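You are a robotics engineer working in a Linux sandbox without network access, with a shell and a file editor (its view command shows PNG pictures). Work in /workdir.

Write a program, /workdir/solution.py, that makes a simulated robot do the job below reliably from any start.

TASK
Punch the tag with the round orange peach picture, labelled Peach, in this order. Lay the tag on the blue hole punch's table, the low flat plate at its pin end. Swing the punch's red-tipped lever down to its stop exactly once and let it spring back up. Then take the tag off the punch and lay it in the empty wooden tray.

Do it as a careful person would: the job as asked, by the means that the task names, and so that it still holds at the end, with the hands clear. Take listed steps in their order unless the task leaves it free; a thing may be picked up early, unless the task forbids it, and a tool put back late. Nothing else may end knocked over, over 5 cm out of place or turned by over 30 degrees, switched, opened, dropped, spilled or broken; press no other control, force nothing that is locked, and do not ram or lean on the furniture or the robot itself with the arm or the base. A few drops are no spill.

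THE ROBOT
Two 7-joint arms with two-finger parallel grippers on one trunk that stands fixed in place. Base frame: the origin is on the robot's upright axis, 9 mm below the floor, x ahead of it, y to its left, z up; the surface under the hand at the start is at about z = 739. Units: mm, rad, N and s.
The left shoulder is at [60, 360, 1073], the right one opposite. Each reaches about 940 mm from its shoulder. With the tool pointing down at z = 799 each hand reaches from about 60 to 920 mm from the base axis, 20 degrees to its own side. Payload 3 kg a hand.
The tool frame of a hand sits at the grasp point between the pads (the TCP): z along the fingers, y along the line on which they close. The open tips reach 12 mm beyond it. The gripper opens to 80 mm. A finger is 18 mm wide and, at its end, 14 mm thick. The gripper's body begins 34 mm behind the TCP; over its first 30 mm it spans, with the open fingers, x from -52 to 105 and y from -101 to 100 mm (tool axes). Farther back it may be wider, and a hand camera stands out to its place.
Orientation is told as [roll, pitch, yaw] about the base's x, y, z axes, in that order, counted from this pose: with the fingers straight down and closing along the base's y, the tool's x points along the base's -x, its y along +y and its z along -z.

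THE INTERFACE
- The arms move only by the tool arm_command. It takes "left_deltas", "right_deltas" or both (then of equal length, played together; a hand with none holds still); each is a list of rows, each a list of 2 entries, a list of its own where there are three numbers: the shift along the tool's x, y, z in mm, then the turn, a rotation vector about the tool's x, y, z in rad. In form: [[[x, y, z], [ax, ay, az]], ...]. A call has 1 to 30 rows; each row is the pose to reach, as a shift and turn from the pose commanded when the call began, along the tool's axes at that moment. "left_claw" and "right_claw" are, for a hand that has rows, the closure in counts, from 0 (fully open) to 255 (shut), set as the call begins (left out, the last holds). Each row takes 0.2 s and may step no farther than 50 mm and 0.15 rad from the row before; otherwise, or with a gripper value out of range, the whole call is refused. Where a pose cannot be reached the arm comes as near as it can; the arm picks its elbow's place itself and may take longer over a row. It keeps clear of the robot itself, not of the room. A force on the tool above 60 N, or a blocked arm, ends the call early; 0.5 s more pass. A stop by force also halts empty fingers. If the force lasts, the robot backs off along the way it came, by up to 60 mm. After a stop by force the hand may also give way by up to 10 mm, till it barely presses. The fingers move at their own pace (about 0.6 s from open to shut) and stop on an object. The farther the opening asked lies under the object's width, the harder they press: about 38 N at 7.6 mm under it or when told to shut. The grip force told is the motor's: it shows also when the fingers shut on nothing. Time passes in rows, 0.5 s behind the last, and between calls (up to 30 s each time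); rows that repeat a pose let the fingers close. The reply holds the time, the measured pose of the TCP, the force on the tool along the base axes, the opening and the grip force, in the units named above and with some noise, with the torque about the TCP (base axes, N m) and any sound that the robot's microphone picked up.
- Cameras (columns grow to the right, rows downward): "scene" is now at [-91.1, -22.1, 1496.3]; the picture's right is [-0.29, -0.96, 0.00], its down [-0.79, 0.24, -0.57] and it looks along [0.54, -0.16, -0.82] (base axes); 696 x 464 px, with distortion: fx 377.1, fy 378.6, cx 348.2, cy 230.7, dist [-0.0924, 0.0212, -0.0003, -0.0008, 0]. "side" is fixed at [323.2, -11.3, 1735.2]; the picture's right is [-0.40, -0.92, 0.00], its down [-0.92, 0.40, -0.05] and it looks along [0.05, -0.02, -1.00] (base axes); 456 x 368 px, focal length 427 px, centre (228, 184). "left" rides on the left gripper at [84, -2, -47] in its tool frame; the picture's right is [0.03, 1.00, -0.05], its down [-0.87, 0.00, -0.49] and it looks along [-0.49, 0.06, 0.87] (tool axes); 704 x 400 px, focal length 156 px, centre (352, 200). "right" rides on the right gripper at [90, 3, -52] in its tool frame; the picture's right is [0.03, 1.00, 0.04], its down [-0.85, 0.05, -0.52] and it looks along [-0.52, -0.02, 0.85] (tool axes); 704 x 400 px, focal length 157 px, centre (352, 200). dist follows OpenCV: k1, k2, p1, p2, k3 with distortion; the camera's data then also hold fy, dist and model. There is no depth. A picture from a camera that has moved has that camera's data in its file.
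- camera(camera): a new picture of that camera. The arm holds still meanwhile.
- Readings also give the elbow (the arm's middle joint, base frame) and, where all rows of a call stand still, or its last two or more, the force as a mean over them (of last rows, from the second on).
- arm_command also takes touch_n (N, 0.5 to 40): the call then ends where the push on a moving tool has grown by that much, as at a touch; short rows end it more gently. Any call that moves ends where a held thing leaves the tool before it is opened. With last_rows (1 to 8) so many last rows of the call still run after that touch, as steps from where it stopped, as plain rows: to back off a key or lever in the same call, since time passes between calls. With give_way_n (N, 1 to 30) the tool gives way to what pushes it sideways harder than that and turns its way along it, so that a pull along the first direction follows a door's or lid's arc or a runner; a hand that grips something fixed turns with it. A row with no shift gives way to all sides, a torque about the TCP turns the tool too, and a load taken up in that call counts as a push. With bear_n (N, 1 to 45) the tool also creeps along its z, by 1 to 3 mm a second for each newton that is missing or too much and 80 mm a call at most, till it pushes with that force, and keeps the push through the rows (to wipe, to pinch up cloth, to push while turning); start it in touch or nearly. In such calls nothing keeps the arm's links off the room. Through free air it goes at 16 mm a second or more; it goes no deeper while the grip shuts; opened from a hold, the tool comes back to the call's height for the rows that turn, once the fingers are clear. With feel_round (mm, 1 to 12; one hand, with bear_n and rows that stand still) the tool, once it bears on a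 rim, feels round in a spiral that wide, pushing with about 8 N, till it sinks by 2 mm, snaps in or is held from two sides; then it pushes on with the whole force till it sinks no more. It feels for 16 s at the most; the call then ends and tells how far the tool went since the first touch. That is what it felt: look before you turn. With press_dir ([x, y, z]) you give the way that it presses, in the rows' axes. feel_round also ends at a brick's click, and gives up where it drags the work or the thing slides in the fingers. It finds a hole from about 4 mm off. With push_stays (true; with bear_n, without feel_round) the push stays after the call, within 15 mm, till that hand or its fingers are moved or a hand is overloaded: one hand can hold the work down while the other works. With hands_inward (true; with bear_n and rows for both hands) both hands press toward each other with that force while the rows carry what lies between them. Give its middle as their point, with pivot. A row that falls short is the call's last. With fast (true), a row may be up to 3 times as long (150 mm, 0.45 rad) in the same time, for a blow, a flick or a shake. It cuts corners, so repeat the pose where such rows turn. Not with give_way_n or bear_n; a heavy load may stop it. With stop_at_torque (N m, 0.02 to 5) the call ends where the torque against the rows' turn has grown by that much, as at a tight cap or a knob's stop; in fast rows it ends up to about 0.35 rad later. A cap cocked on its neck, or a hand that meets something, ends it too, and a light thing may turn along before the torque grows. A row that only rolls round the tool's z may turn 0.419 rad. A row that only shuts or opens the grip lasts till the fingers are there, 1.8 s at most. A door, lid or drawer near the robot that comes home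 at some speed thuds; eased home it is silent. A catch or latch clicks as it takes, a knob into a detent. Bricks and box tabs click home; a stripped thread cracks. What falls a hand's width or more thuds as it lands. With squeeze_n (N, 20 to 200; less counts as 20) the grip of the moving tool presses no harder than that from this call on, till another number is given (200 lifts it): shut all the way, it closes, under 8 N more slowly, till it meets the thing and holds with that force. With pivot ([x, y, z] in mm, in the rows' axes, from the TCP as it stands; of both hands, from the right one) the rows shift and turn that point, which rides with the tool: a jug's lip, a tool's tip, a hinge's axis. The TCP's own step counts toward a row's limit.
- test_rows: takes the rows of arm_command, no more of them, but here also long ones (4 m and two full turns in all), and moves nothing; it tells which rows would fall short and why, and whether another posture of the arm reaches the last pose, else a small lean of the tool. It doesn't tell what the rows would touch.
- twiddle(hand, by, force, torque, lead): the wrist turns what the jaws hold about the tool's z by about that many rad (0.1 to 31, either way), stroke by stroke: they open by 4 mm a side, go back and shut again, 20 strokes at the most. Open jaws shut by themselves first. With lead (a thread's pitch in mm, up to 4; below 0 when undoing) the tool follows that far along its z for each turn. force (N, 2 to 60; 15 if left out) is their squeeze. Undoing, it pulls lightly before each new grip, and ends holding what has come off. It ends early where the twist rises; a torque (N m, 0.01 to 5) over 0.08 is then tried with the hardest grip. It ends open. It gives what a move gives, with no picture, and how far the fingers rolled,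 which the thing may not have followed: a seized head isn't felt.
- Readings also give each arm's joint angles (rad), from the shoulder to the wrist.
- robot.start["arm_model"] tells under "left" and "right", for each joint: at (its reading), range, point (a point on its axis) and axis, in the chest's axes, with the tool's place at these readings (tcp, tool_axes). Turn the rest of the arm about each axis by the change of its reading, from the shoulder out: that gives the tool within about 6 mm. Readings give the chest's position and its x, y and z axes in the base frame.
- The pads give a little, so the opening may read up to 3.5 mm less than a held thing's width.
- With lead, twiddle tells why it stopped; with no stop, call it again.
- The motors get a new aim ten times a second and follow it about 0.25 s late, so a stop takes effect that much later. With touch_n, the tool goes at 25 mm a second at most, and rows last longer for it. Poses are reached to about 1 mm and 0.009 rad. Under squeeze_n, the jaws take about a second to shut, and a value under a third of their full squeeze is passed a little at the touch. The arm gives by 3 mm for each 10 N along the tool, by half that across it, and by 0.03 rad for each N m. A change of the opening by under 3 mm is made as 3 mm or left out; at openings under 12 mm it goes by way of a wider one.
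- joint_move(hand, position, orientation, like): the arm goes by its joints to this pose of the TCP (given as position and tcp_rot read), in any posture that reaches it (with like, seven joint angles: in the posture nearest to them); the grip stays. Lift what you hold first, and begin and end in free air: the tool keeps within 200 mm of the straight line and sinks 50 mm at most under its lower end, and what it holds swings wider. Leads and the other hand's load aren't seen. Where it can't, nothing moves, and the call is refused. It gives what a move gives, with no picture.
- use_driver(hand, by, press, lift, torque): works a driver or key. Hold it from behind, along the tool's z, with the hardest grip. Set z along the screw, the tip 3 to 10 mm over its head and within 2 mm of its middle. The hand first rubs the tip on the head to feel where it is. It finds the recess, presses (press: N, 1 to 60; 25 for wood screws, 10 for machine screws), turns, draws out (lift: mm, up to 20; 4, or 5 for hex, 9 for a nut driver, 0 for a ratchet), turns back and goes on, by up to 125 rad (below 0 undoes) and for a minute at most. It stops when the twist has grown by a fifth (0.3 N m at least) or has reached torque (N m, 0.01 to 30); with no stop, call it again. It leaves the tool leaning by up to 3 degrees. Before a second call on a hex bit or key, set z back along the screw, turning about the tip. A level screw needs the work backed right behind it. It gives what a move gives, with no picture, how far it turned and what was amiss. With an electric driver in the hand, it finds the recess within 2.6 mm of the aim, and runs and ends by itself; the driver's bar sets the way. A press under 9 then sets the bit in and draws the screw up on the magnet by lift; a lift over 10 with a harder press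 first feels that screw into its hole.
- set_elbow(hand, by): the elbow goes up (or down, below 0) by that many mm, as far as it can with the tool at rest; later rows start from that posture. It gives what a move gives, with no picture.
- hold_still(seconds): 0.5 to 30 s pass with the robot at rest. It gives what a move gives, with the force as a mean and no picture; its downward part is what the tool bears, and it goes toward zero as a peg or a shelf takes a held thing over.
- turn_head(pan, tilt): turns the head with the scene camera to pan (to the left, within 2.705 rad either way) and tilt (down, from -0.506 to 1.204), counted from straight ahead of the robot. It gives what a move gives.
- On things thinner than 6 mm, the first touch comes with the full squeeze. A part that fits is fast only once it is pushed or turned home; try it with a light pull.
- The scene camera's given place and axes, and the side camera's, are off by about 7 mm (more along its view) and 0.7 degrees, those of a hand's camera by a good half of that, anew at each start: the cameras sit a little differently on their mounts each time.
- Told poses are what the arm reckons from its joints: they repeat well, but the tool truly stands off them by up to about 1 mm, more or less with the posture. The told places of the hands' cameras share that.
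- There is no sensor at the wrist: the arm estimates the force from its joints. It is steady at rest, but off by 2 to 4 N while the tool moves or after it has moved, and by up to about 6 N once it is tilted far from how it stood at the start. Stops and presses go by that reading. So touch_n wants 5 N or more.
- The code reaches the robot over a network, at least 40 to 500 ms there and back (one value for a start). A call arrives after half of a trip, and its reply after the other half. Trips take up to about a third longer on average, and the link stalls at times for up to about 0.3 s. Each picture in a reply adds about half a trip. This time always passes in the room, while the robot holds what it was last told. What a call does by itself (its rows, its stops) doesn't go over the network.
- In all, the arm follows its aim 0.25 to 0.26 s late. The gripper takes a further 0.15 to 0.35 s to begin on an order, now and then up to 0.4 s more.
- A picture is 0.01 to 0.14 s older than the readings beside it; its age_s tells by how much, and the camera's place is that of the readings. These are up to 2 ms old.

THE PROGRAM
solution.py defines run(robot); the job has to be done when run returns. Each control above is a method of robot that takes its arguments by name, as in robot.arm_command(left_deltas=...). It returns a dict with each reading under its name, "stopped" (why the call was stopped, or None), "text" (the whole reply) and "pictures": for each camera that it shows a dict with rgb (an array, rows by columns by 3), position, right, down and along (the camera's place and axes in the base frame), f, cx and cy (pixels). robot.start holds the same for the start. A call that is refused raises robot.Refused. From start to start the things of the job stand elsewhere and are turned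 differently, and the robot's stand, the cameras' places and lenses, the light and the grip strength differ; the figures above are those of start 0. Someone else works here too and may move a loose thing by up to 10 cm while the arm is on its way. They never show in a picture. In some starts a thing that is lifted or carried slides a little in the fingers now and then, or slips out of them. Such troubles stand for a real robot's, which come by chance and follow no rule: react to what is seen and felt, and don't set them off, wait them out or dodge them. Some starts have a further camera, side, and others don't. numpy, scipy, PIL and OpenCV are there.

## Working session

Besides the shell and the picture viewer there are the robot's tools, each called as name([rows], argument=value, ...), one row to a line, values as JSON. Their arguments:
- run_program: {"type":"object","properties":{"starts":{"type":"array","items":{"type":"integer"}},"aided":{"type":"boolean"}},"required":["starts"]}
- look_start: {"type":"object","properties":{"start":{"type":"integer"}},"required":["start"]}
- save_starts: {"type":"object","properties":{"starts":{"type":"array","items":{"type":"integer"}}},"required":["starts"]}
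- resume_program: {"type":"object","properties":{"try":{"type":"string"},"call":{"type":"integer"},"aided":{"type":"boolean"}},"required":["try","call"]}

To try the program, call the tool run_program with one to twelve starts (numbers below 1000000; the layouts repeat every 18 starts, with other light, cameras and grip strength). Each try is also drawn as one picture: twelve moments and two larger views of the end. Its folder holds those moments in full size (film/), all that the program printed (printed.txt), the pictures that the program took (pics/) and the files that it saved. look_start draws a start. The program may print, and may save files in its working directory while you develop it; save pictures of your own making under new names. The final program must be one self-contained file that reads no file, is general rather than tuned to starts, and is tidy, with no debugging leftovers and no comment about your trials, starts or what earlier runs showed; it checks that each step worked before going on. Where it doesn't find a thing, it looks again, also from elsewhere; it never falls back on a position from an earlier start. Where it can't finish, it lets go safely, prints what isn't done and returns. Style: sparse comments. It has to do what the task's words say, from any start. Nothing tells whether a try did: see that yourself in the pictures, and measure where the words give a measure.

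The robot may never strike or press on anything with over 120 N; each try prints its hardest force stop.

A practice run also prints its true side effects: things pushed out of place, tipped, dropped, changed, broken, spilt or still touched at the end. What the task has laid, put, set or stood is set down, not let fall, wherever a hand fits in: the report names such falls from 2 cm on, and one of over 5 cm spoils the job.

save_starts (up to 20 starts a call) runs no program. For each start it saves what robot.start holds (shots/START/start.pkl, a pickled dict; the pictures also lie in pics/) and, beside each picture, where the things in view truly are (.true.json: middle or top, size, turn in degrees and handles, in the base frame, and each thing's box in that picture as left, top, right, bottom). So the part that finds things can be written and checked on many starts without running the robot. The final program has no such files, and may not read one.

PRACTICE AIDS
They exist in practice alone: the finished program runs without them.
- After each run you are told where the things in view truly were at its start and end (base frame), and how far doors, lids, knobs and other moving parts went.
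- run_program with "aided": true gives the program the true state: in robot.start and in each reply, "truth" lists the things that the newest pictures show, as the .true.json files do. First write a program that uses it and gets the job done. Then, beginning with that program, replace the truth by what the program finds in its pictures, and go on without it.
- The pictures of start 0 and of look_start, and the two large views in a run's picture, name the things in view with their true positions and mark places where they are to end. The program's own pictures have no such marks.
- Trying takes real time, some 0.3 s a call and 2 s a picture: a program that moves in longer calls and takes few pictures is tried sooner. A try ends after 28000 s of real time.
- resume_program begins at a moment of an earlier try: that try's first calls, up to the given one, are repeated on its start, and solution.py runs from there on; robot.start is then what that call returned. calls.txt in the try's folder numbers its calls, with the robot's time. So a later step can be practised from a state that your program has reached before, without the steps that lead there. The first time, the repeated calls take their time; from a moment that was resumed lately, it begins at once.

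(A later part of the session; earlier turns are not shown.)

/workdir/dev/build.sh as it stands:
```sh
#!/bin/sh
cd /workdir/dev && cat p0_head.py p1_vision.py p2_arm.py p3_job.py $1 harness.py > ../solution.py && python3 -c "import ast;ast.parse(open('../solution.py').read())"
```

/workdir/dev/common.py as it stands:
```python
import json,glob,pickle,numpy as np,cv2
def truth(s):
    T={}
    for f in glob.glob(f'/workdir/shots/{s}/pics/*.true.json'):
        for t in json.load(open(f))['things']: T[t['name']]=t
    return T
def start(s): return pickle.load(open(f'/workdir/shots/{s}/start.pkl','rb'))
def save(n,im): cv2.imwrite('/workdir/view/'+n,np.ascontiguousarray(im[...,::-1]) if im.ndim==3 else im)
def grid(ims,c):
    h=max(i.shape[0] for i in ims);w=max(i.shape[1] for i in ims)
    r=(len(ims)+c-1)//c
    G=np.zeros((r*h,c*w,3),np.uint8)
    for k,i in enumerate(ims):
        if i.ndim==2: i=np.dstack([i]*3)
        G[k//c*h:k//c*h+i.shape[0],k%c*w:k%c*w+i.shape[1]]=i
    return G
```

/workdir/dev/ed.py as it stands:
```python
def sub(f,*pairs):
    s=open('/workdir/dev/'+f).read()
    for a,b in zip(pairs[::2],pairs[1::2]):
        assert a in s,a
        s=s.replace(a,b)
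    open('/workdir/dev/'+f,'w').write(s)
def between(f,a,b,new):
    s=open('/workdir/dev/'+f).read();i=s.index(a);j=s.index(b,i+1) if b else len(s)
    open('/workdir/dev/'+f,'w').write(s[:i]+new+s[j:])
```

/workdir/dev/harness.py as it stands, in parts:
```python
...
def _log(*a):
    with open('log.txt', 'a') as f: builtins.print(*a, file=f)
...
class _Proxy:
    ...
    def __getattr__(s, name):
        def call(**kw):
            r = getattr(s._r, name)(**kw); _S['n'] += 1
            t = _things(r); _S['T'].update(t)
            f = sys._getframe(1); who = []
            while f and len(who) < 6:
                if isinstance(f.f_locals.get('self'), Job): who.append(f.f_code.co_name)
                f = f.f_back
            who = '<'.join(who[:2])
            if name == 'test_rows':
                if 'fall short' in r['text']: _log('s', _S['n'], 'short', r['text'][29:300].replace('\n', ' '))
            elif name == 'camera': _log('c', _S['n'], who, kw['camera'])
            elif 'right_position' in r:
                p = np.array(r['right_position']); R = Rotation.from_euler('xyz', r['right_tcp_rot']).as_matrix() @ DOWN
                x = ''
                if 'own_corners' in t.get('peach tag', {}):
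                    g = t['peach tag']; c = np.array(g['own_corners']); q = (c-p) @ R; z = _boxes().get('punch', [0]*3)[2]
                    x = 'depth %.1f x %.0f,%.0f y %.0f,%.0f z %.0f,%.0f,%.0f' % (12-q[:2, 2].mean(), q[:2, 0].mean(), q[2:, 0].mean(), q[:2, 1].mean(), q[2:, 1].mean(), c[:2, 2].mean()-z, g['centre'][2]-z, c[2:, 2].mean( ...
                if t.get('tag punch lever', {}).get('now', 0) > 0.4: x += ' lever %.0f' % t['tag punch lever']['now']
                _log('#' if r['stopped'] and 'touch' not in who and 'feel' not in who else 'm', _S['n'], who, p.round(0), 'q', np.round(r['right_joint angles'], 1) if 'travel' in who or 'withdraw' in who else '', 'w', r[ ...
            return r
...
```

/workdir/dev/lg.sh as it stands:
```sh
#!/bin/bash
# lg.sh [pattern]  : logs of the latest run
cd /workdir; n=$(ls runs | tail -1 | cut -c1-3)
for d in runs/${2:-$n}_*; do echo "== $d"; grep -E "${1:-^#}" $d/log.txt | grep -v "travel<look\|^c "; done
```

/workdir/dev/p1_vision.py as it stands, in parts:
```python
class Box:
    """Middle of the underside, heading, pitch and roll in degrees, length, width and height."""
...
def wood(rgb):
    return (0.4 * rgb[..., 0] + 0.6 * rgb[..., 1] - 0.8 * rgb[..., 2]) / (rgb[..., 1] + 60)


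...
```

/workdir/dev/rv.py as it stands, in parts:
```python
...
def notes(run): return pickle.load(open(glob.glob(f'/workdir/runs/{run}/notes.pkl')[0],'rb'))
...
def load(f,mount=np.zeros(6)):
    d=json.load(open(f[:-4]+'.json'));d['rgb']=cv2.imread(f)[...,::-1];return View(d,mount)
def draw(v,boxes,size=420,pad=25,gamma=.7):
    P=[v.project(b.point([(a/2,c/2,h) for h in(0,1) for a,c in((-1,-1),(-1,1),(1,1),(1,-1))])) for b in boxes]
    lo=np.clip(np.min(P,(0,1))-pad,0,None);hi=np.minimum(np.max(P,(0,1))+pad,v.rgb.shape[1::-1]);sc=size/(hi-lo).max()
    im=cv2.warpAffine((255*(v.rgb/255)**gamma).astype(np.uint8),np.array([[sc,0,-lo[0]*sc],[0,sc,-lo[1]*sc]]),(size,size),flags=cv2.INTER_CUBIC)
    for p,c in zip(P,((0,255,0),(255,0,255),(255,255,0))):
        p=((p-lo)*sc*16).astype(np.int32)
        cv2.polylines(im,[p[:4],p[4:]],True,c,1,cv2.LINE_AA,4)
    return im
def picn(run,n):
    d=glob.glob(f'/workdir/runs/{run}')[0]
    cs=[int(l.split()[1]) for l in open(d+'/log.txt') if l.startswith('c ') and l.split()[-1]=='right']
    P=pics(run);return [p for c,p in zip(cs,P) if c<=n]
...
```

run_program(starts=[119,120,121,123,124,125])

```text
start 119: the program ran to its end; ended at 203 s after 158 calls; force stops 0; side effects: none; picture: runs/026_start119/film.png
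truly, at the start (base frame, mm): peach tag middle [488.0, 207.0, 736.0], its own corners [[438.0, 236.0, 736.0], [438.0, 177.0, 736.0], [538.0, 178.0, 736.0], [538.0, 237.0, 736.0]], 100% lying open; tag punch's table top [443.0, 48.0, 728.0], turned -94.0 degrees; tag punch lever middle [530.0, 42.0, 779.0], turned to -0.0 degrees (shut 0.0, open 21.0); wooden tag tray middle [379.0, -257.0, 725.0], turned 12.0 degrees; thread take-up link middle [610.0, -401.0, 968.0], slid to 0.0 (shut -2.0, open 34.0); thread tension dial middle [607.0, -456.0, 943.0], turned to 90.0 degrees (shut 0.0, open 180.0); needle bar middle [643.0, -407.0, 851.0], slid to 0.0 (shut -1.0, open 21.0); presser foot lever middle [750.0, -403.0, 878.0], turned to 70.0 degrees (shut 0.0, open 70.0); presser foot middle [656.0, -408.0, 826.0], slid to 5.9 (shut 0.0, open 9.0); bobbin cover middle [587.0, -403.0, 791.0], slid to 0.0 (shut 0.0, open 34.0); feed dog middle [642.0, -407.0, 790.0], slid to -0.0 (shut -1.0, open 3.0); accessory drawer middle [639.0, -344.0, 755.0], slid to 0.0 (shut 0.0, open 53.0); brown thread bobbin middle [605.0, -404.0, 782.0], turned -94.0 degrees; rotary hook middle [605.0, -404.0, 772.0], turned to -0.0 degrees (shut 0.0, open 360.0); stitch width dial middle [594.0, -536.0, 913.0], turned to 96.0 degrees (shut 0.0, open 120.0); brown thread spool middle [675.0, -581.0, 1006.0], turned -94.0 degrees
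truly, at the end (base frame, mm): peach tag middle [382.0, -258.0, 720.0], its own corners [[333.0, -227.0, 720.0], [331.0, -285.0, 720.0], [431.0, -289.0, 720.0], [433.0, -230.0, 720.0]], 100% lying open; tag punch's table top [443.0, 48.0, 728.0], turned -94.0 degrees; tag punch lever middle [530.0, 42.0, 779.0], turned to -0.0 degrees (shut 0.0, open 21.0); wooden tag tray middle [379.0, -257.0, 725.0], turned 12.0 degrees; tag punch middle [508.0, 44.0, 742.0], turned -94.0 degrees; plum tag middle [614.0, -99.0, 717.0], its own corners [[568.0, -63.0, 717.0], [561.0, -122.0, 717.0], [660.0, -134.0, 717.0], [667.0, -75.0, 717.0]], 100% lying open; lemon tag middle [616.0, -20.0, 717.0], its own corners [[565.0, 8.0, 717.0], [567.0, -51.0, 717.0], [667.0, -47.0, 717.0], [664.0, 12.0, 717.0]], 100% lying open; apple tag middle [625.0, 59.0, 717.0], its own corners [[578.0, 93.0, 717.0], [572.0, 35.0, 717.0], [671.0, 24.0, 717.0], [677.0, 83.0, 717.0]], 100% lying open; cream ribbon reel middle [491.0, 207.0, 726.0], turned -95.0 degrees; accessory drawer middle [639.0, -344.0, 755.0], slid to 0.0 (shut 0.0, open 53.0); bobbin cover middle [587.0, -403.0, 791.0], slid to 0.0 (shut 0.0, open 34.0); brown backing card middle [740.0, -86.0, 717.0], its own corners [[689.0, -47.0, 717.0], [682.0, -113.0, 717.0], [790.0, -126.0, 717.0], [798.0, -60.0, 717.0]], 100% lying open; muslin strip middle [630.0, 167.0, 717.0], its own corners [[577.0, 202.0, 717.0], [571.0, 155.0, 717.0], [683.0, 133.0, 717.0], [690.0, 180.0, 717.0]], 100% lying open; needle bar middle [643.0, -407.0, 851.0], slid to 0.0 (shut -1.0, open 21.0); brown thread bobbin middle [605.0, -404.0, 782.0], turned -94.0 degrees; beige backing card middle [746.0, -1.0, 717.0], its own corners [[692.0, 34.0, 717.0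], [690.0, -32.0, 717.0], [799.0, -36.0, 717.0], [801.0, 31.0, 717.0]], 100% lying open
truly, parts that move: tag punch lever turns from 0 (shut) to 21 (open) degrees: -0 at the start, -0 to 21 on the way, -0 at the end; thread take-up link slides from -2 (shut) to 34 (open) mm: 0 at the start, 0 to 0 on the way, 0 at the end; thread tension dial turns from 0 (shut) to 180 (open) degrees: 90 at the start, 90 to 90 on the way, 90 at the end; needle bar slides from -1 (shut) to 21 (open) mm: 0 at the start, 0 to 0 on the way, 0 at the end; presser foot lever turns from 0 (shut) to 70 (open) degrees: 70 at the start, 70 to 70 on the way, 70 at the end; presser foot slides from 0 (shut) to 9 (open) mm: 5.9 at the start, 5.9 to 5.9 on the way, 5.9 at the end; bobbin cover slides from 0 (shut) to 34 (open) mm: 0 at the start, 0 to 0 on the way, 0 at the end; feed dog slides from -1 (shut) to 3 (open) mm: -0 at the start, -0 to -0 on the way, -0 at the end

start 120: the program ran to its end; ended at 240 s after 153 calls; force stops 0; side effects: none; picture: runs/026_start120/film.png
truly, at the start (base frame, mm): peach tag middle [485.0, 325.0, 801.0], its own corners [[426.0, 346.0, 801.0], [438.0, 284.0, 801.0], [544.0, 304.0, 801.0], [532.0, 367.0, 801.0]], 100% lying open; tag punch's table top [469.0, 148.0, 791.0], turned -83.0 degrees; tag punch lever middle [562.0, 159.0, 846.0], turned to -0.0 degrees (shut 0.0, open 21.0); wooden tag tray middle [496.0, -100.0, 787.0], turned 176.0 degrees; cream ribbon reel middle [485.0, 325.0, 790.0], turned -83.0 degrees; tag punch middle [538.0, 156.0, 807.0], turned -83.0 degrees; muslin strip middle [643.0, 311.0, 779.0], its own corners [[580.0, 338.0, 779.0], [583.0, 287.0, 779.0], [706.0, 286.0, 779.0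], [704.0, 337.0, 779.0]], 100% lying open; journal page middle [643.0, 468.0, 779.0], its own corners [[559.0, 508.0, 779.0], [578.0, 402.0, 779.0], [727.0, 428.0, 779.0], [709.0, 534.0, 779.0]], 100% lying open; apple tag middle [659.0, 195.0, 779.0], its own corners [[603.0, 222.0, 779.0], [608.0, 159.0, 779.0], [716.0, 168.0, 779.0], [710.0, 231.0, 779.0]], 100% lying open; lemon tag middle [665.0, 110.0, 779.0], its own corners [[606.0, 129.0, 779.0], [620.0, 67.0, 779.0], [725.0, 91.0, 779.0], [711.0, 153.0, 779.0]], 100% lying open; pear picture middle [782.0, 330.0, 779.0], its own corners [[729.0, 358.0, 779.0], [732.0, 296.0, 779.0], [835.0, 301.0, 779.0], [832.0, 363.0, 779.0]], 100% lying open; plum tag middle [679.0, 26.0, 779.0], its own corners [[624.0, 54.0, 779.0], [628.0, -9.0, 779.0], [735.0, -2.0, 779.0], [731.0, 61.0, 779.0]], 100% lying open; cherry picture middle [791.0, 248.0, 779.0], its own corners [[735.0, 268.0, 779.0], [748.0, 207.0, 779.0], [848.0, 228.0, 779.0], [835.0, 289.0, 779.0]], 100% lying open
truly, at the end (base frame, mm): peach tag middle [500.0, -100.0, 784.0], its own corners [[451.0, -62.0, 789.0], [444.0, -126.0, 790.0], [551.0, -137.0, 783.0], [557.0, -73.0, 783.0]], 100% lying open; tag punch's table top [469.0, 148.0, 791.0], turned -83.0 degrees; tag punch lever middle [562.0, 159.0, 846.0], turned to -0.0 degrees (shut 0.0, open 21.0); wooden tag tray middle [496.0, -100.0, 787.0], turned 176.0 degrees; tag punch middle [539.0, 156.0, 807.0], turned -83.0 degrees; plum tag middle [679.0, 26.0, 779.0], its own corners [[624.0, 54.0, 779.0], [628.0, -9.0, 779.0], [735.0, -2.0, 779.0], [731.0, 61.0, 779.0]], 100% lying open; lemon tag middle [665.0, 110.0, 779.0], its own corners [[606.0, 129.0, 779.0], [620.0, 67.0, 779.0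], [725.0, 91.0, 779.0], [711.0, 153.0, 779.0]], 100% lying open; bobbin cover middle [711.0, -303.0, 859.0], slid to 0.0 (shut 0.0, open 37.0); accessory drawer middle [755.0, -229.0, 820.0], slid to 0.0 (shut 0.0, open 57.0); needle bar middle [772.0, -296.0, 924.0], slid to 0.0 (shut -1.0, open 23.0); apple tag middle [659.0, 195.0, 779.0], its own corners [[603.0, 222.0, 779.0], [608.0, 159.0, 779.0], [716.0, 168.0, 779.0], [710.0, 231.0, 779.0]], 100% lying open; presser foot middle [786.0, -294.0, 897.0], slid to 6.4 (shut 0.0, open 9.0)
truly, parts that move: tag punch lever turns from 0 (shut) to 21 (open) degrees: -0 at the start, -0 to 21 on the way, -0 at the end; bobbin cover slides from 0 (shut) to 37 (open) mm: 0 at the start, 0 to 0 on the way, 0 at the end; punch pin slides from 0 (shut) to 6 (open) mm: -0 at the start, -0 to -0 on the way, -0 at the end; accessory drawer slides from 0 (shut) to 57 (open) mm: 0 at the start, 0 to 0 on the way, 0 at the end; needle bar slides from -1 (shut) to 23 (open) mm: 0 at the start, 0 to 0 on the way, 0 at the end; presser foot slides from 0 (shut) to 9 (open) mm: 6.4 at the start, 6.4 to 6.4 on the way, 6.4 at the end; feed dog slides from -1 (shut) to 3 (open) mm: -0 at the start, -0 to -0 on the way, -0 at the end; rotary hook turns from 0 (shut) to 360 (open) degrees: -0 at the start, -0 to -0 on the way, -0 at the end

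start 121: the program ran to its end; ended at 216 s after 154 calls; force stops 0; side effects: none; picture: runs/026_start121/film.png
truly, at the start (base frame, mm): peach tag middle [453.0, 382.0, 818.0], its own corners [[392.0, 405.0, 818.0], [403.0, 340.0, 818.0], [514.0, 358.0, 818.0], [503.0, 424.0, 818.0]], 100% lying open; tag punch's table top [433.0, 197.0, 809.0], turned -85.0 degrees; tag punch lever middle [530.0, 206.0, 867.0], turned to -0.0 degrees (shut 0.0, open 21.0); wooden tag tray middle [459.0, -248.0, 806.0], turned 61.0 degrees; thread take-up link middle [700.0, -273.0, 1080.0], slid to 0.0 (shut -2.0, open 39.0); thread tension dial middle [706.0, -335.0, 1051.0], turned to 90.0 degrees (shut 0.0, open 180.0); presser foot middle [753.0, -272.0, 920.0], slid to 6.6 (shut 0.0, open 10.0); presser foot lever middle [856.0, -250.0, 979.0], turned to 70.0 degrees (shut 0.0, open 70.0); bobbin cover middle [675.0, -280.0, 880.0], slid to 0.0 (shut 0.0, open 39.0); feed dog middle [738.0, -274.0, 879.0], slid to -0.0 (shut -1.0, open 3.0); accessory drawer middle [722.0, -204.0, 840.0], slid to 0.0 (shut 0.0, open 60.0); brown thread bobbin middle [695.0, -278.0, 870.0], turned -85.0 degrees; stitch width dial middle [707.0, -426.0, 1018.0], turned to 96.0 degrees (shut 0.0, open 120.0); cream ribbon reel middle [453.0, 382.0, 807.0], turned -85.0 degrees; plum tag middle [650.0, 64.0, 797.0], its own corners [[592.0, 95.0, 797.0], [595.0, 29.0, 797.0], [707.0, 34.0, 797.0], [704.0, 100.0, 797.0]], 100% lying open; tag punch middle [506.0, 204.0, 826.0], turned -85.0 degrees
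truly, at the end (base frame, mm): peach tag middle [467.0, -250.0, 801.0], its own corners [[434.0, -194.0, 801.0], [402.0, -252.0, 801.0], [500.0, -307.0, 801.0], [532.0, -249.0, 801.0]], 100% lying open; tag punch's table top [433.0, 197.0, 809.0], turned -85.0 degrees; tag punch lever middle [530.0, 206.0, 868.0], turned to -0.0 degrees (shut 0.0, open 21.0); wooden tag tray middle [459.0, -248.0, 806.0], turned 61.0 degrees; bobbin cover middle [675.0, -280.0, 880.0], slid to 0.0 (shut 0.0, open 39.0); plum tag middle [650.0, 64.0, 797.0], its own corners [[592.0, 95.0, 797.0], [595.0, 29.0, 797.0], [707.0, 34.0, 797.0], [704.0, 100.0, 797.0]], 100% lying open; tag punch middle [506.0, 204.0, 826.0], turned -85.0 degrees; thread tension dial middle [706.0, -335.0, 1051.0], turned to 90.0 degrees (shut 0.0, open 180.0); needle bar middle [739.0, -274.0, 948.0], slid to 0.0 (shut -1.0, open 24.0); accessory drawer middle [722.0, -204.0, 840.0], slid to 0.0 (shut 0.0, open 60.0); presser foot middle [753.0, -272.0, 920.0], slid to 6.6 (shut 0.0, open 10.0); lemon tag middle [639.0, 154.0, 797.0], its own corners [[576.0, 172.0, 797.0], [593.0, 107.0, 797.0], [702.0, 136.0, 797.0], [685.0, 201.0, 797.0]], 100% lying open
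truly, parts that move: tag punch lever turns from 0 (shut) to 21 (open) degrees: -0 at the start, -0 to 21 on the way, -0 at the end; thread take-up link slides from -2 (shut) to 39 (open) mm: 0 at the start, 0 to 0 on the way, 0 at the end; thread tension dial turns from 0 (shut) to 180 (open) degrees: 90 at the start, 90 to 90 on the way, 90 at the end; presser foot slides from 0 (shut) to 10 (open) mm: 6.6 at the start, 6.6 to 6.6 on the way, 6.6 at the end; presser foot lever turns from 0 (shut) to 70 (open) degrees: 70 at the start, 70 to 70 on the way, 70 at the end; bobbin cover slides from 0 (shut) to 39 (open) mm: 0 at the start, 0 to 0 on the way, 0 at the end; feed dog slides from -1 (shut) to 3 (open) mm: -0 at the start, -0 to -0 on the way, -0 at the end; accessory drawer slides from 0 (shut) to 60 (open) mm: 0 at the start, 0 to 0 on the way, 0 at the end

start 123: the program ran to its end; ended at 230 s after 154 calls; force stops 0; side effects: none; picture: runs/026_start123/film.png
truly, at the start (base frame, mm): peach tag middle [540.0, 299.0, 808.0], its own corners [[485.0, 330.0, 807.0], [486.0, 266.0, 807.0], [595.0, 267.0, 807.0], [595.0, 332.0, 807.0]], 100% lying open; tag punch's table top [492.0, 124.0, 799.0], turned -93.0 degrees; tag punch lever middle [588.0, 118.0, 856.0], turned to -0.0 degrees (shut 0.0, open 21.0); wooden tag tray middle [441.0, -149.0, 796.0], turned 61.0 degrees; thread take-up link middle [680.0, -369.0, 1064.0], slid to 0.0 (shut -2.0, open 38.0); cream ribbon reel middle [540.0, 299.0, 797.0], turned -93.0 degrees; plum tag middle [682.0, -36.0, 787.0], its own corners [[631.0, 2.0, 787.0], [624.0, -62.0, 787.0], [733.0, -75.0, 787.0], [740.0, -10.0, 787.0]], 100% lying open; thread tension dial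 middle [677.0, -430.0, 1035.0], turned to 90.0 degrees (shut 0.0, open 180.0); muslin strip middle [697.0, 256.0, 787.0], its own corners [[638.0, 294.0, 787.0], [631.0, 243.0, 787.0], [755.0, 220.0, 787.0], [762.0, 271.0, 787.0]], 100% lying open; journal page middle [725.0, 414.0, 787.0], its own corners [[648.0, 469.0, 787.0], [647.0, 359.0, 787.0], [802.0, 358.0, 787.0], [803.0, 468.0, 787.0]], 100% lying open; lemon tag middle [683.0, 51.0, 787.0], its own corners [[626.0, 80.0, 787.0], [629.0, 16.0, 787.0], [739.0, 21.0, 787.0], [736.0, 86.0, 787.0]], 100% lying open; presser foot middle [731.0, -376.0, 907.0], slid to 6.5 (shut 0.0, open 9.0); accessory drawer middle [712.0, -306.0, 829.0], slid to 0.0 (shut 0.0, open 59.0); bobbin cover middle [655.0, -372.0, 868.0], slid to 0.0 (shut 0.0, open 38.0); tag punch middle [564.0, 119.0, 815.0], turned -93.0 degrees; presser foot lever middle [834.0, -370.0, 965.0], turned to 70.0 degrees (shut 0.0, open 70.0)
truly, at the end (base frame, mm): peach tag middle [445.0, -151.0, 792.0], its own corners [[415.0, -96.0, 794.0], [382.0, -152.0, 794.0], [477.0, -207.0, 791.0], [509.0, -151.0, 791.0]], 100% lying open; tag punch's table top [494.0, 124.0, 799.0], turned -94.0 degrees; tag punch lever middle [589.0, 118.0, 856.0], turned to -0.0 degrees (shut 0.0, open 21.0); wooden tag tray middle [441.0, -149.0, 796.0], turned 61.0 degrees; tag punch middle [565.0, 119.0, 815.0], turned -94.0 degrees; plum tag middle [682.0, -36.0, 787.0], its own corners [[631.0, 2.0, 787.0], [624.0, -62.0, 787.0], [733.0, -75.0, 787.0], [740.0, -10.0, 787.0]], 100% lying open; lemon tag middle [685.0, 50.0, 787.0], its own corners [[629.0, 80.0, 787.0], [632.0, 15.0, 787.0], [742.0, 21.0, 787.0], [738.0, 85.0, 787.0]], 100% lying open;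 bobbin cover middle [655.0, -372.0, 868.0], slid to 0.0 (shut 0.0, open 38.0); accessory drawer middle [712.0, -306.0, 829.0], slid to 0.0 (shut 0.0, open 59.0); apple tag middle [694.0, 137.0, 787.0], its own corners [[643.0, 175.0, 787.0], [636.0, 111.0, 787.0], [745.0, 99.0, 787.0], [752.0, 163.0, 787.0]], 100% lying open; needle bar middle [717.0, -375.0, 935.0], slid to 0.0 (shut -1.0, open 23.0); presser foot middle [731.0, -376.0, 907.0], slid to 6.5 (shut 0.0, open 9.0)
truly, parts that move: tag punch lever turns from 0 (shut) to 21 (open) degrees: -0 at the start, -0 to 21 on the way, -0 at the end; thread take-up link slides from -2 (shut) to 38 (open) mm: 0 at the start, 0 to 0 on the way, 0 at the end; thread tension dial turns from 0 (shut) to 180 (open) degrees: 90 at the start, 90 to 90 on the way, 90 at the end; presser foot slides from 0 (shut) to 9 (open) mm: 6.5 at the start, 6.5 to 6.5 on the way, 6.5 at the end; accessory drawer slides from 0 (shut) to 59 (open) mm: 0 at the start, 0 to 0 on the way, 0 at the end; bobbin cover slides from 0 (shut) to 38 (open) mm: 0 at the start, 0 to 0 on the way, 0 at the end; presser foot lever turns from 0 (shut) to 70 (open) degrees: 70 at the start, 70 to 70 on the way, 70 at the end; feed dog slides from -1 (shut) to 3 (open) mm: -0 at the start, -0 to -0 on the way, -0 at the end

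start 124: the program ran to its end; ended at 236 s after 168 calls; force stops 0; side effects: none; picture: runs/026_start124/film.png
truly, at the start (base frame, mm): peach tag middle [522.0, 297.0, 724.0], its own corners [[468.0, 317.0, 724.0], [478.0, 259.0, 724.0], [576.0, 276.0, 724.0], [566.0, 334.0, 724.0]], 100% lying open; tag punch's table top [504.0, 133.0, 716.0], turned -84.0 degrees; tag punch lever middle [590.0, 141.0, 767.0], turned to -0.0 degrees (shut 0.0, open 21.0); wooden tag tray middle [455.0, -179.0, 713.0], turned 3.0 degrees; thread tension dial middle [747.0, -336.0, 930.0], turned to 90.0 degrees (shut 0.0, open 180.0); cream ribbon reel middle [522.0, 297.0, 714.0], turned -84.0 degrees; bobbin cover middle [719.0, -287.0, 779.0], slid to 0.0 (shut 0.0, open 34.0); presser foot middle [788.0, -280.0, 814.0], slid to 5.9 (shut 0.0, open 9.0); stitch width dial middle [748.0, -417.0, 900.0], turned to 96.0 degrees (shut 0.0, open 120.0); brown thread bobbin middle [737.0, -285.0, 770.0], turned -84.0 degrees; accessory drawer middle [761.0, -220.0, 743.0], slid to 0.0 (shut 0.0, open 53.0); journal page middle [671.0, 425.0, 705.0], its own corners [[594.0, 464.0, 705.0], [609.0, 366.0, 705.0], [748.0, 387.0, 705.0], [733.0, 485.0, 705.0]], 100% lying open; stitch length dial middle [741.0, -458.0, 901.0], turned to 60.0 degrees (shut 0.0, open 90.0); muslin strip middle [668.0, 281.0, 705.0], its own corners [[611.0, 306.0, 705.0], [612.0, 259.0, 705.0], [726.0, 256.0, 705.0], [725.0, 303.0, 705.0]], 100% lying open; presser foot lever middle [879.0, -260.0, 866.0], turned to 70.0 degrees (shut 0.0, open 70.0); plum tag middle [696.0, 17.0, 705.0], its own corners [[645.0, 44.0, 705.0], [648.0, -15.0, 705.0], [747.0, -10.0, 705.0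], [744.0, 49.0, 705.0]], 100% lying open
truly, at the end (base frame, mm): peach tag middle [465.0, -178.0, 709.0], its own corners [[424.0, -137.0, 711.0], [410.0, -194.0, 711.0], [506.0, -218.0, 709.0], [520.0, -161.0, 709.0]], 100% lying open; tag punch's table top [505.0, 134.0, 716.0], turned -84.0 degrees; tag punch lever middle [591.0, 142.0, 767.0], turned to -0.0 degrees (shut 0.0, open 21.0); wooden tag tray middle [455.0, -179.0, 713.0], turned 3.0 degrees; tag punch middle [569.0, 140.0, 730.0], turned -84.0 degrees; plum tag middle [696.0, 17.0, 705.0], its own corners [[645.0, 44.0, 705.0], [648.0, -15.0, 705.0], [747.0, -10.0, 705.0], [744.0, 49.0, 705.0]], 100% lying open; lemon tag middle [686.0, 95.0, 705.0], its own corners [[631.0, 113.0, 705.0], [644.0, 55.0, 705.0], [740.0, 77.0, 705.0], [728.0, 135.0, 705.0]], 100% lying open; bobbin cover middle [719.0, -287.0, 779.0], slid to 0.0 (shut 0.0, open 34.0); thread tension dial middle [747.0, -336.0, 930.0], turned to 90.0 degrees (shut 0.0, open 180.0); brown thread bobbin middle [737.0, -285.0, 770.0], turned -84.0 degrees; needle bar middle [775.0, -282.0, 839.0], slid to 0.0 (shut -1.0, open 21.0); accessory drawer middle [761.0, -220.0, 743.0], slid to 0.0 (shut 0.0, open 53.0); apple tag middle [680.0, 172.0, 705.0], its own corners [[628.0, 197.0, 705.0], [633.0, 139.0, 705.0], [732.0, 147.0, 705.0], [727.0, 206.0, 705.0]], 100% lying open; presser foot middle [788.0, -280.0, 814.0], slid to 5.9 (shut 0.0, open 9.0)
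truly, parts that move: tag punch lever turns from 0 (shut) to 21 (open) degrees: -0 at the start, -0 to 21 on the way, -0 at the end; thread tension dial turns from 0 (shut) to 180 (open) degrees: 90 at the start, 90 to 90 on the way, 90 at the end; bobbin cover slides from 0 (shut) to 34 (open) mm: 0 at the start, 0 to 0 on the way, 0 at the end; presser foot slides from 0 (shut) to 9 (open) mm: 5.9 at the start, 5.9 to 5.9 on the way, 5.9 at the end; stitch width dial turns from 0 (shut) to 120 (open) degrees: 96 at the start, 96 to 96 on the way, 96 at the end; accessory drawer slides from 0 (shut) to 53 (open) mm: 0 at the start, 0 to 0 on the way, 0 at the end; stitch length dial turns from 0 (shut) to 90 (open) degrees: 60 at the start, 60 to 60 on the way, 60 at the end; presser foot lever turns from 0 (shut) to 70 (open) degrees: 70 at the start, 70 to 70 on the way, 70 at the end

start 125: the program ran to its end; ended at 214 s after 154 calls; force stops 0; side effects: none; picture: runs/026_start125/film.png
truly, at the start (base frame, mm): peach tag middle [466.0, 358.0, 816.0], its own corners [[406.0, 383.0, 816.0], [416.0, 317.0, 816.0], [527.0, 334.0, 816.0], [517.0, 400.0, 816.0]], 100% lying open; tag punch's table top [442.0, 174.0, 808.0], turned -86.0 degrees; tag punch lever middle [540.0, 182.0, 866.0], turned to -0.0 degrees (shut 0.0, open 21.0); wooden tag tray middle [454.0, -274.0, 804.0], turned -17.0 degrees; thread take-up link middle [702.0, -299.0, 1078.0], slid to 0.0 (shut -2.0, open 39.0); thread tension dial middle [707.0, -361.0, 1050.0], turned to 90.0 degrees (shut 0.0, open 180.0); needle bar middle [740.0, -301.0, 947.0], slid to 0.0 (shut -1.0, open 24.0); presser foot middle [755.0, -300.0, 919.0], slid to 6.6 (shut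 0.0, open 10.0); presser foot lever middle [858.0, -278.0, 977.0], turned to 70.0 degrees (shut 0.0, open 70.0); bobbin cover middle [677.0, -306.0, 879.0], slid to 0.0 (shut 0.0, open 39.0); cream ribbon reel middle [466.0, 358.0, 806.0], turned -85.0 degrees; feed dog middle [739.0, -301.0, 878.0], slid to -0.0 (shut -1.0, open 3.0); brown thread bobbin middle [697.0, -304.0, 869.0], turned -85.0 degrees; accessory drawer middle [725.0, -231.0, 838.0], slid to 0.0 (shut 0.0, open 60.0); rotary hook middle [697.0, -304.0, 857.0], turned to -0.0 degrees (shut 0.0, open 360.0); stitch width dial middle [706.0, -453.0, 1016.0], turned to 96.0 degrees (shut 0.0, open 120.0)
truly, at the end (base frame, mm): peach tag middle [457.0, -277.0, 799.0], its own corners [[414.0, -228.0, 802.0], [393.0, -291.0, 802.0], [500.0, -326.0, 799.0], [520.0, -263.0, 799.0]], 100% lying open; tag punch's table top [443.0, 175.0, 808.0], turned -86.0 degrees; tag punch lever middle [541.0, 182.0, 866.0], turned to -0.0 degrees (shut 0.0, open 21.0); wooden tag tray middle [454.0, -274.0, 804.0], turned -17.0 degrees; plum tag middle [657.0, 38.0, 795.0], its own corners [[600.0, 70.0, 795.0], [602.0, 4.0, 795.0], [714.0, 7.0, 795.0], [712.0, 73.0, 795.0]], 100% lying open; tag punch middle [516.0, 180.0, 824.0], turned -86.0 degrees; bobbin cover middle [677.0, -306.0, 879.0], slid to 0.0 (shut 0.0, open 39.0); lemon tag middle [649.0, 127.0, 795.0], its own corners [[586.0, 143.0, 795.0], [605.0, 79.0, 795.0], [713.0, 112.0, 795.0], [693.0, 175.0, 795.0]], 100% lying open; brown thread bobbin middle [697.0, -304.0, 869.0], turned -85.0 degrees; accessory drawer middle [725.0, -231.0, 838.0], slid to 0.0 (shut 0.0, open 60.0); needle bar middle [740.0, -301.0, 947.0], slid to 0.0 (shut -1.0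, open 24.0); presser foot middle [755.0, -300.0, 919.0], slid to 6.6 (shut 0.0, open 10.0); apple tag middle [643.0, 216.0, 795.0], its own corners [[587.0, 249.0, 795.0], [588.0, 182.0, 795.0], [700.0, 184.0, 795.0], [699.0, 250.0, 795.0]], 100% lying open
truly, parts that move: tag punch lever turns from 0 (shut) to 21 (open) degrees: -0 at the start, -0 to 21 on the way, -0 at the end; thread take-up link slides from -2 (shut) to 39 (open) mm: 0 at the start, 0 to 0 on the way, 0 at the end; thread tension dial turns from 0 (shut) to 180 (open) degrees: 90 at the start, 90 to 90 on the way, 90 at the end; needle bar slides from -1 (shut) to 24 (open) mm: 0 at the start, 0 to 0 on the way, 0 at the end; presser foot slides from 0 (shut) to 10 (open) mm: 6.6 at the start, 6.6 to 6.6 on the way, 6.6 at the end; presser foot lever turns from 0 (shut) to 70 (open) degrees: 70 at the start, 70 to 70 on the way, 70 at the end; bobbin cover slides from 0 (shut) to 39 (open) mm: 0 at the start, 0 to 0 on the way, 0 at the end; feed dog slides from -1 (shut) to 3 (open) mm: -0 at the start, -0 to -0 on the way, -0 at the end
```

```bash
cd /workdir; dev/lg.sh 'SETBACK|Error|lever|approach|stopp' | grep -v '^m' | cut -c1-110
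```

```text
== runs/026_start119
# 91 lever 25.50 21.46 [-3.  -4.1 14. ]
# 129 approach -3.41 345 45
== runs/026_start120
# 91 lever 25.50 20.81 [-2.7 -3.3 18.1]
# 126 approach -4.26 180 45
== runs/026_start121
# 92 lever 25.50 20.99 [-1.3 -3.6 13.7]
# 127 approach -29.14 270 45
== runs/026_start123
# 92 lever 27.00 20.97 [-2.7 -1.  21.8]
# 127 approach -29.25 270 45
== runs/026_start124
# 91 lever 25.50 20.72 [-4.3 -3.5 13.2]
# 130 approach -11.55 345 45
== runs/026_start125
# 92 lever 25.50 20.93 [ 0.5 -2.  16. ]
# 127 approach -17.55 180 45
```

```bash
cd /workdir/dev; python3 - <<'E'
from ed import *
sub('harness.py',"                _log('#' if r['stopped']","                if 'punch pin' in t: x += ' pin %.1f' % t['punch pin']['now']\n                _log('#' if r['stopped']")
E
./build.sh
```

```text
(no output)
```

run_program(starts=[120], aided=true)

```text
start 120: the program ran to its end; ended at 237 s after 152 calls; force stops 0; side effects: none; picture: runs/027_start120/film.png
truly, at the start (base frame, mm): peach tag middle [485.0, 325.0, 801.0], its own corners [[426.0, 346.0, 801.0], [438.0, 284.0, 801.0], [544.0, 304.0, 801.0], [532.0, 367.0, 801.0]], 100% lying open; tag punch's table top [469.0, 148.0, 791.0], turned -83.0 degrees; tag punch lever middle [562.0, 159.0, 846.0], turned to -0.0 degrees (shut 0.0, open 21.0); wooden tag tray middle [496.0, -100.0, 787.0], turned 176.0 degrees; cream ribbon reel middle [485.0, 325.0, 790.0], turned -83.0 degrees; tag punch middle [538.0, 156.0, 807.0], turned -83.0 degrees; muslin strip middle [643.0, 311.0, 779.0], its own corners [[580.0, 338.0, 779.0], [583.0, 287.0, 779.0], [706.0, 286.0, 779.0], [704.0, 337.0, 779.0]], 100% lying open; journal page middle [643.0, 468.0, 779.0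], its own corners [[559.0, 508.0, 779.0], [578.0, 402.0, 779.0], [727.0, 428.0, 779.0], [709.0, 534.0, 779.0]], 100% lying open; apple tag middle [659.0, 195.0, 779.0], its own corners [[603.0, 222.0, 779.0], [608.0, 159.0, 779.0], [716.0, 168.0, 779.0], [710.0, 231.0, 779.0]], 100% lying open; lemon tag middle [665.0, 110.0, 779.0], its own corners [[606.0, 129.0, 779.0], [620.0, 67.0, 779.0], [725.0, 91.0, 779.0], [711.0, 153.0, 779.0]], 100% lying open; pear picture middle [782.0, 330.0, 779.0], its own corners [[729.0, 358.0, 779.0], [732.0, 296.0, 779.0], [835.0, 301.0, 779.0], [832.0, 363.0, 779.0]], 100% lying open; plum tag middle [679.0, 26.0, 779.0], its own corners [[624.0, 54.0, 779.0], [628.0, -9.0, 779.0], [735.0, -2.0, 779.0], [731.0, 61.0, 779.0]], 100% lying open; cherry picture middle [791.0, 248.0, 779.0], its own corners [[735.0, 268.0, 779.0], [748.0, 207.0, 779.0], [848.0, 228.0, 779.0], [835.0, 289.0, 779.0]], 100% lying open
truly, at the end (base frame, mm): peach tag middle [504.0, -102.0, 783.0], its own corners [[453.0, -65.0, 783.0], [448.0, -129.0, 783.0], [555.0, -138.0, 783.0], [560.0, -74.0, 783.0]], 100% lying open; tag punch's table top [469.0, 148.0, 791.0], turned -83.0 degrees; tag punch lever middle [562.0, 159.0, 846.0], turned to -0.0 degrees (shut 0.0, open 21.0); wooden tag tray middle [496.0, -100.0, 787.0], turned 176.0 degrees; tag punch middle [539.0, 156.0, 807.0], turned -83.0 degrees; plum tag middle [679.0, 26.0, 779.0], its own corners [[624.0, 54.0, 779.0], [628.0, -9.0, 779.0], [735.0, -2.0, 779.0], [731.0, 61.0, 779.0]], 100% lying open; lemon tag middle [665.0, 110.0, 779.0], its own corners [[606.0, 129.0, 779.0], [620.0, 67.0, 779.0], [725.0, 91.0, 779.0], [711.0, 153.0, 779.0]], 100% lying open; bobbin cover middle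 [711.0, -303.0, 859.0], slid to 0.0 (shut 0.0, open 37.0); accessory drawer middle [755.0, -229.0, 820.0], slid to 0.0 (shut 0.0, open 57.0); needle bar middle [772.0, -296.0, 924.0], slid to 0.0 (shut -1.0, open 23.0); apple tag middle [659.0, 195.0, 779.0], its own corners [[603.0, 222.0, 779.0], [608.0, 159.0, 779.0], [716.0, 168.0, 779.0], [710.0, 231.0, 779.0]], 100% lying open; presser foot middle [786.0, -294.0, 897.0], slid to 6.4 (shut 0.0, open 9.0)
truly, parts that move: tag punch lever turns from 0 (shut) to 21 (open) degrees: -0 at the start, -0 to 21 on the way, -0 at the end; bobbin cover slides from 0 (shut) to 37 (open) mm: 0 at the start, 0 to 0 on the way, 0 at the end; punch pin slides from 0 (shut) to 6 (open) mm: -0 at the start, -0 to -0 on the way, -0 at the end; accessory drawer slides from 0 (shut) to 57 (open) mm: 0 at the start, 0 to 0 on the way, 0 at the end; needle bar slides from -1 (shut) to 23 (open) mm: 0 at the start, 0 to 0 on the way, 0 at the end; presser foot slides from 0 (shut) to 9 (open) mm: 6.4 at the start, 6.4 to 6.4 on the way, 6.4 at the end; rotary hook turns from 0 (shut) to 360 (open) degrees: -0 at the start, -0 to -0 on the way, -0 at the end; feed dog slides from -1 (shut) to 3 (open) mm: -0 at the start, -0 to -0 on the way, -0 at the end
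```

```bash
cd /workdir; grep -E '^m' runs/027_start120*/log.txt | grep -v 'travel<look' | sed -E 's/\[[^]]*\] q (\[[^]]*\])?//; s/F \[[^]]*\]//' | awk '$2>44' | cut -c1-120 | grep -v 'swing_lever.*lever [0-9]*$' 
```

```text
m 45 touch<reach_under  w 45.6  depth -5.2 x -0,-1 y 10,-73 z 22,22,22 
m 46 touch<reach_under  w 45.6  depth 0.8 x 0,-1 y 5,-78 z 22,22,22 stopped in row 10 (right hand): the force on the too
m 48 scoop<pick_up  w 45.6  depth 13.1 x -0,-1 y 23,-60 z 22,22,22 
m 49 scoop<pick_up  w 6.0  depth 11.3 x -1,-1 y 4,-70 z 32,23,22 
m 50 scoop<pick_up  w 5.7  depth 11.6 x -1,-2 y 4,-54 z 44,28,17 
m 51 scoop<pick_up  w 1.5  depth 12.2 x -1,-1 y 2,-55 z 46,27,21 
m 52 carry<scoop  w 1.5  depth 12.2 x -1,-2 y 0,4 z 118,79,40 
m 54 travel<hover  w 1.5  depth 12.6 x -1,-2 y 0,4 z 106,67,27 
m 55 travel<hover  w 1.5  depth 12.4 x -0,-2 y 1,4 z 106,67,27 
m 57 insert<lay_on_punch  w 1.5  depth 12.3 x -1,-1 y 2,-46 z 44,21,12 
m 58 insert<lay_on_punch  w 1.5  depth 12.5 x -1,-2 y 1,-46 z 44,21,12 
m 59 insert<lay_on_punch  w 19.5  depth 9.7 x -0,-1 y 10,-47 z 36,21,12 
m 60 insert<lay_on_punch  w 55.5  depth -5.1 x -1,-1 y 29,-47 z 12,12,12 
m 61 insert<lay_on_punch  w 55.5  depth -19.3 x -1,-1 y 15,-61 z 12,12,12 
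m 62 insert<lay_on_punch  w 55.5  depth -40.1 x -1,-2 y 36,-40 z 12,12,12 
m 72 travel<hover  w 0.0  depth -118.7 x 182,74 y -0,1 z 12,12,12 
m 73 travel<hover  w 0.0  depth -119.1 x 182,74 y 0,1 z 12,12,12 
m 75 swing_lever<punch_once  w 0.0  depth -77.2 x 179,71 y 2,2 z 12,12,12 
m 76 swing_lever<punch_once  w 0.0  depth -63.7 x 183,75 y 1,1 z 12,12,12 lever 4 
m 77 swing_lever<punch_once  w 0.0  depth -61.7 x 184,76 y 1,1 z 12,12,12 lever 5 
m 78 swing_lever<punch_once  w 0.0  depth -58.8 x 185,77 y 2,1 z 12,12,12 lever 6 
m 79 swing_lever<punch_once  w 0.0  depth -55.8 x 185,77 y 1,1 z 12,12,12 lever 8 
m 80 swing_lever<punch_once  w 0.0  depth -53.5 x 185,77 y 1,1 z 12,12,12 lever 9 
m 81 swing_lever<punch_once  w 0.0  depth -51.6 x 186,78 y 2,1 z 12,12,12 lever 10 
m 82 swing_lever<punch_once  w 0.0  depth -49.4 x 186,78 y 1,1 z 12,12,12 lever 11 
m 83 swing_lever<punch_once  w 0.0  depth -47.8 x 186,78 y 2,2 z 12,12,12 lever 12 
m 84 swing_lever<punch_once  w 0.0  depth -45.9 x 187,79 y 1,1 z 12,12,12 lever 12 
m 85 swing_lever<punch_once  w 0.0  depth -44.0 x 187,79 y 1,1 z 12,12,12 lever 13 
m 86 swing_lever<punch_once  w 0.0  depth -42.9 x 187,79 y 1,1 z 12,12,12 lever 14 
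m 87 swing_lever<punch_once  w 0.0  depth -42.1 x 186,78 y 1,1 z 12,12,12 lever 14 
m 88 swing_lever<punch_once  w 0.0  depth -30.9 x 186,78 y 2,1 z 12,12,12 lever 21  heard: thud
m 89 swing_lever<punch_once  w 0.0  depth -30.8 x 186,78 y 2,1 z 12,12,12 lever 21 
m 90 swing_lever<punch_once  w 0.0  depth -30.8 x 186,78 y 1,1 z 12,12,12 lever 21 
m 91 swing_lever<punch_once  w 0.0  depth -84.0 x 176,68 y 2,2 z 12,12,12 
m 92 swing_lever<punch_once  w 0.0  depth -124.1 x 176,68 y 2,1 z 12,12,12 
m 114 travel<reach_under  w 27.9  depth -36.6 x 0,-1 y 23,-65 z 12,12,12 
m 115 travel<reach_under  w 27.9  depth -36.6 x 0,-1 y 23,-65 z 12,12,12 
m 117 touch<reach_under  w 27.9  depth -12.0 x 0,-0 y 7,-81 z 12,12,12 
m 118 touch<reach_under  w 27.9  depth -12.0 x 0,0 y 6,-82 z 12,12,12 
m 119 touch<reach_under  w 27.9  depth -4.7 x -0,-0 y 1,-87 z 12,12,12 stopped in row 11 (right hand): the force on the 
m 121 draw_out<pick_up  w 28.2  depth 4.9 x 0,1 y 14,-73 z 14,16,12 
m 122 draw_out<pick_up  w 27.9  depth 11.9 x -0,-0 y 14,-47 z 33,20,12 
m 123 draw_out<pick_up  w 1.5  depth 16.6 x -0,-0 y 1,-46 z 45,21,12 
m 124 carry<draw_out  w 1.5  depth 16.7 x -0,0 y 0,3 z 111,72,33 
m 127 travel<hover  w 1.5  depth 16.8 x -0,-0 y 1,3 z 106,67,28 
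m 128 travel<hover  w 1.5  depth 17.1 x -0,-0 y 1,3 z 106,67,28 
m 130 set_down<put_in_tray  w 1.5  depth 16.9 x -0,0 y 1,-37 z 46,19,4 
m 131 set_down<put_in_tray  w 15.6  depth 2.0 x 0,1 y 8,-47 z 30,17,4 
m 132 set_down<put_in_tray  w 27.6  depth -14.5 x -0,1 y 29,-47 z 4,4,4 
m 133 set_down<put_in_tray  w 27.6  depth -70.4 x -1,0 y 71,-5 z 4,4,4 
m 150 withdraw  w 0.0  depth -165.5 x 26,8 y 69,-19 z 4,4,4 
m 151 withdraw  w 0.0  depth -233.5 x -30,-137 y -18,-27 z 4,4,4 
m 152 withdraw  w 0.0  depth -233.3 x -30,-137 y -17,-26 z 4,4,4 
```

```bash
cd /workdir; grep -E '^#' runs/026_start124/log.txt | awk '$2>95' | cut -c1-130; for d in runs/02[456]_*; do echo -n "$d "; grep located $d/log.txt | sed -n '2p;3p' | sed -E 's/.*located//' | tr '\n' ' '; grep confirm $d/log.txt | sed -n '4p;$p' | sed -E 's/.*confirm//; s/\] \[.*/]/' | tr '\n' ' '; echo; done
```

```text
# 97 sprang [1.  0.9 0.9 1. ]
# 106 tray [0.97 1.   0.93 1.  ] [ 455.27 -179.26  704.02    3.45    0.      0.    156.84  120.72   16.98]
# 114 measure False 0.72 [0.68 0.54 0.7  0.57] [ 2.82  0.82  0.84 -4.94 -2.08  1.78]
# 114 located [1.17 0.29] [-1.31  1.57  0.87]
# 118 confirm [1.   0.44 0.94 0.5 ] [-0.08 -2.04  0.    0.23]
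# 121 touch True 0.29
# 122 confirm [0.94 0.   0.81 0.12] [-0.58 -3.23  0.    2.18]
# 122 under
# 130 approach -11.55 345 45
# 134 confirm [1.   0.4  1.   0.85] [ 2.2   1.11  0.   -0.12]
# 157 tray [0.97 1.   0.93 1.  ] [ 454.99 -179.41  704.31    3.41    0.      0.    156.79  120.56   16.98]
# 165 measure True 0.17 [0.71 0.39 0.77 0.82] [-1.93 -1.23 -5.07  2.84  9.44 20.65]
# 165 located [ 0.85 -0.9 ] [ 76.05 319.69  20.13]
runs/024_start109  [-0.77  1.18] [-0.53  0.78  0.08]  [1.   0.69 1.   0.81]  [0.5  0.65 1.   1.  ] 
runs/024_start111  [-0.62  0.92] [-0.3  1.2  0.3]  [-0.78  0.96] [-0.33  1.57  0.57]  [1.   0.69 1.   0.75]  [1.  0.4 0.  1. ] 
runs/024_start113  [-1.42  2.34] [1.21 0.88 0.57]  [-1.49  2.58] [0.94 1.13 0.65]  [0.94 0.44 0.94 0.06]  [0. 1. 0. 1.] 
runs/024_start114  [-0.36  0.62] [1.32 2.5  0.4 ]  [-0.82  1.27] [1.97 1.95 0.56]  [1.   0.81 1.   1.  ]  [0.   1.   0.   0.65] 
runs/025_start109  [-0.53  1.03] [0.23 2.47 0.23]  [-0.88  1.41] [0.61 1.49 0.66]  [1.   0.38 0.94 0.38]  [0.4  1.   0.85 1.  ] 
runs/026_start119  [-0.03  0.25] [-1.61  4.34  1.26]  [0.18 0.18] [-1.72  4.14  1.24]  [1.   0.06 1.   1.  ]  [1.   0.9  1.   0.95] 
runs/026_start120  [3.38 0.22] [-0.56  3.46  1.01]  [3.34 0.28] [-0.63  3.6   1.04]  [1.   0.44 0.94 0.  ]  [0.1  1.   0.45 1.  ] 
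runs/026_start121  [-0.77  0.93] [0.15 0.24 0.08]  [-1.07  0.97] [0.46 0.05 0.13]  [1.   0.69 1.   0.88]  [1.  0.7 1.  1. ] 
runs/026_start123  [ 2.39 -0.39] [-1.84  1.88  0.16]  [2.11 0.07] [-3.24  1.63  0.37]  [1.   0.69 1.   0.75]  [1. 1. 1. 1.] 
runs/026_start124  [1.04 0.71] [-0.44  1.84  0.97]  [1.17 0.29] [-1.31  1.57  0.87]  [1.   0.5  0.94 0.12]  [1.   0.4  1.   0.85] 
runs/026_start125  [1.12 0.72] [-0.46  0.06  0.16]  [1.05 0.85] [-0.78  0.21  0.11]  [1.   0.69 1.   0.75]  [0.2  1.   1.   0.95] 
```

```bash
cd /workdir; awk '$2>138' runs/026_start124/log.txt | grep -v '^m' | cut -c1-100; cd dev; cat > t9.py <<'E'
from rv import *
import t2,copy
run='026_start124'
N=notes(run); st=[n for n in N if n[0]=='located'][-1]; S=st[2]
P=picn(run,st[1])
V=[load(p,S['mount']) for p in (picn(run,144)[-1],P[-2],P[-1])]
tr=Box(S['tray']); tag=Box(S['tag'])
ims=[draw(v,[tr,tag],400,gamma=1) for v in V]
W=[]
for v in V:
    w=copy.copy(v); w.rgb=np.repeat(np.clip(wood(v.rgb)*400,0,255)[...,None],3,-1); W.append(draw(w,[Box(tr.numbers[:6],220,190,0)],400,pad=5,gamma=1))
cv2.imwrite('/workdir/view/a.png',np.vstack([np.hstack(ims),np.hstack(W)])[...,::-1])
E
python3 t9.py
```

```text
c 142 view<look right
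c 143 view<overviews scene
c 147 view<look right
c 149 view<overviews scene
c 153 view<look right
c 157 view<look right
# 157 tray [0.97 1.   0.93 1.  ] [ 454.99 -179.41  704.31    3.41    0.      0.    156.79  120.56   
c 161 view<look right
c 165 view<look right
# 165 measure True 0.17 [0.71 0.39 0.77 0.82] [-1.93 -1.23 -5.07  2.84  9.44 20.65]
# 165 located [ 0.85 -0.9 ] [ 76.05 319.69  20.13]
```

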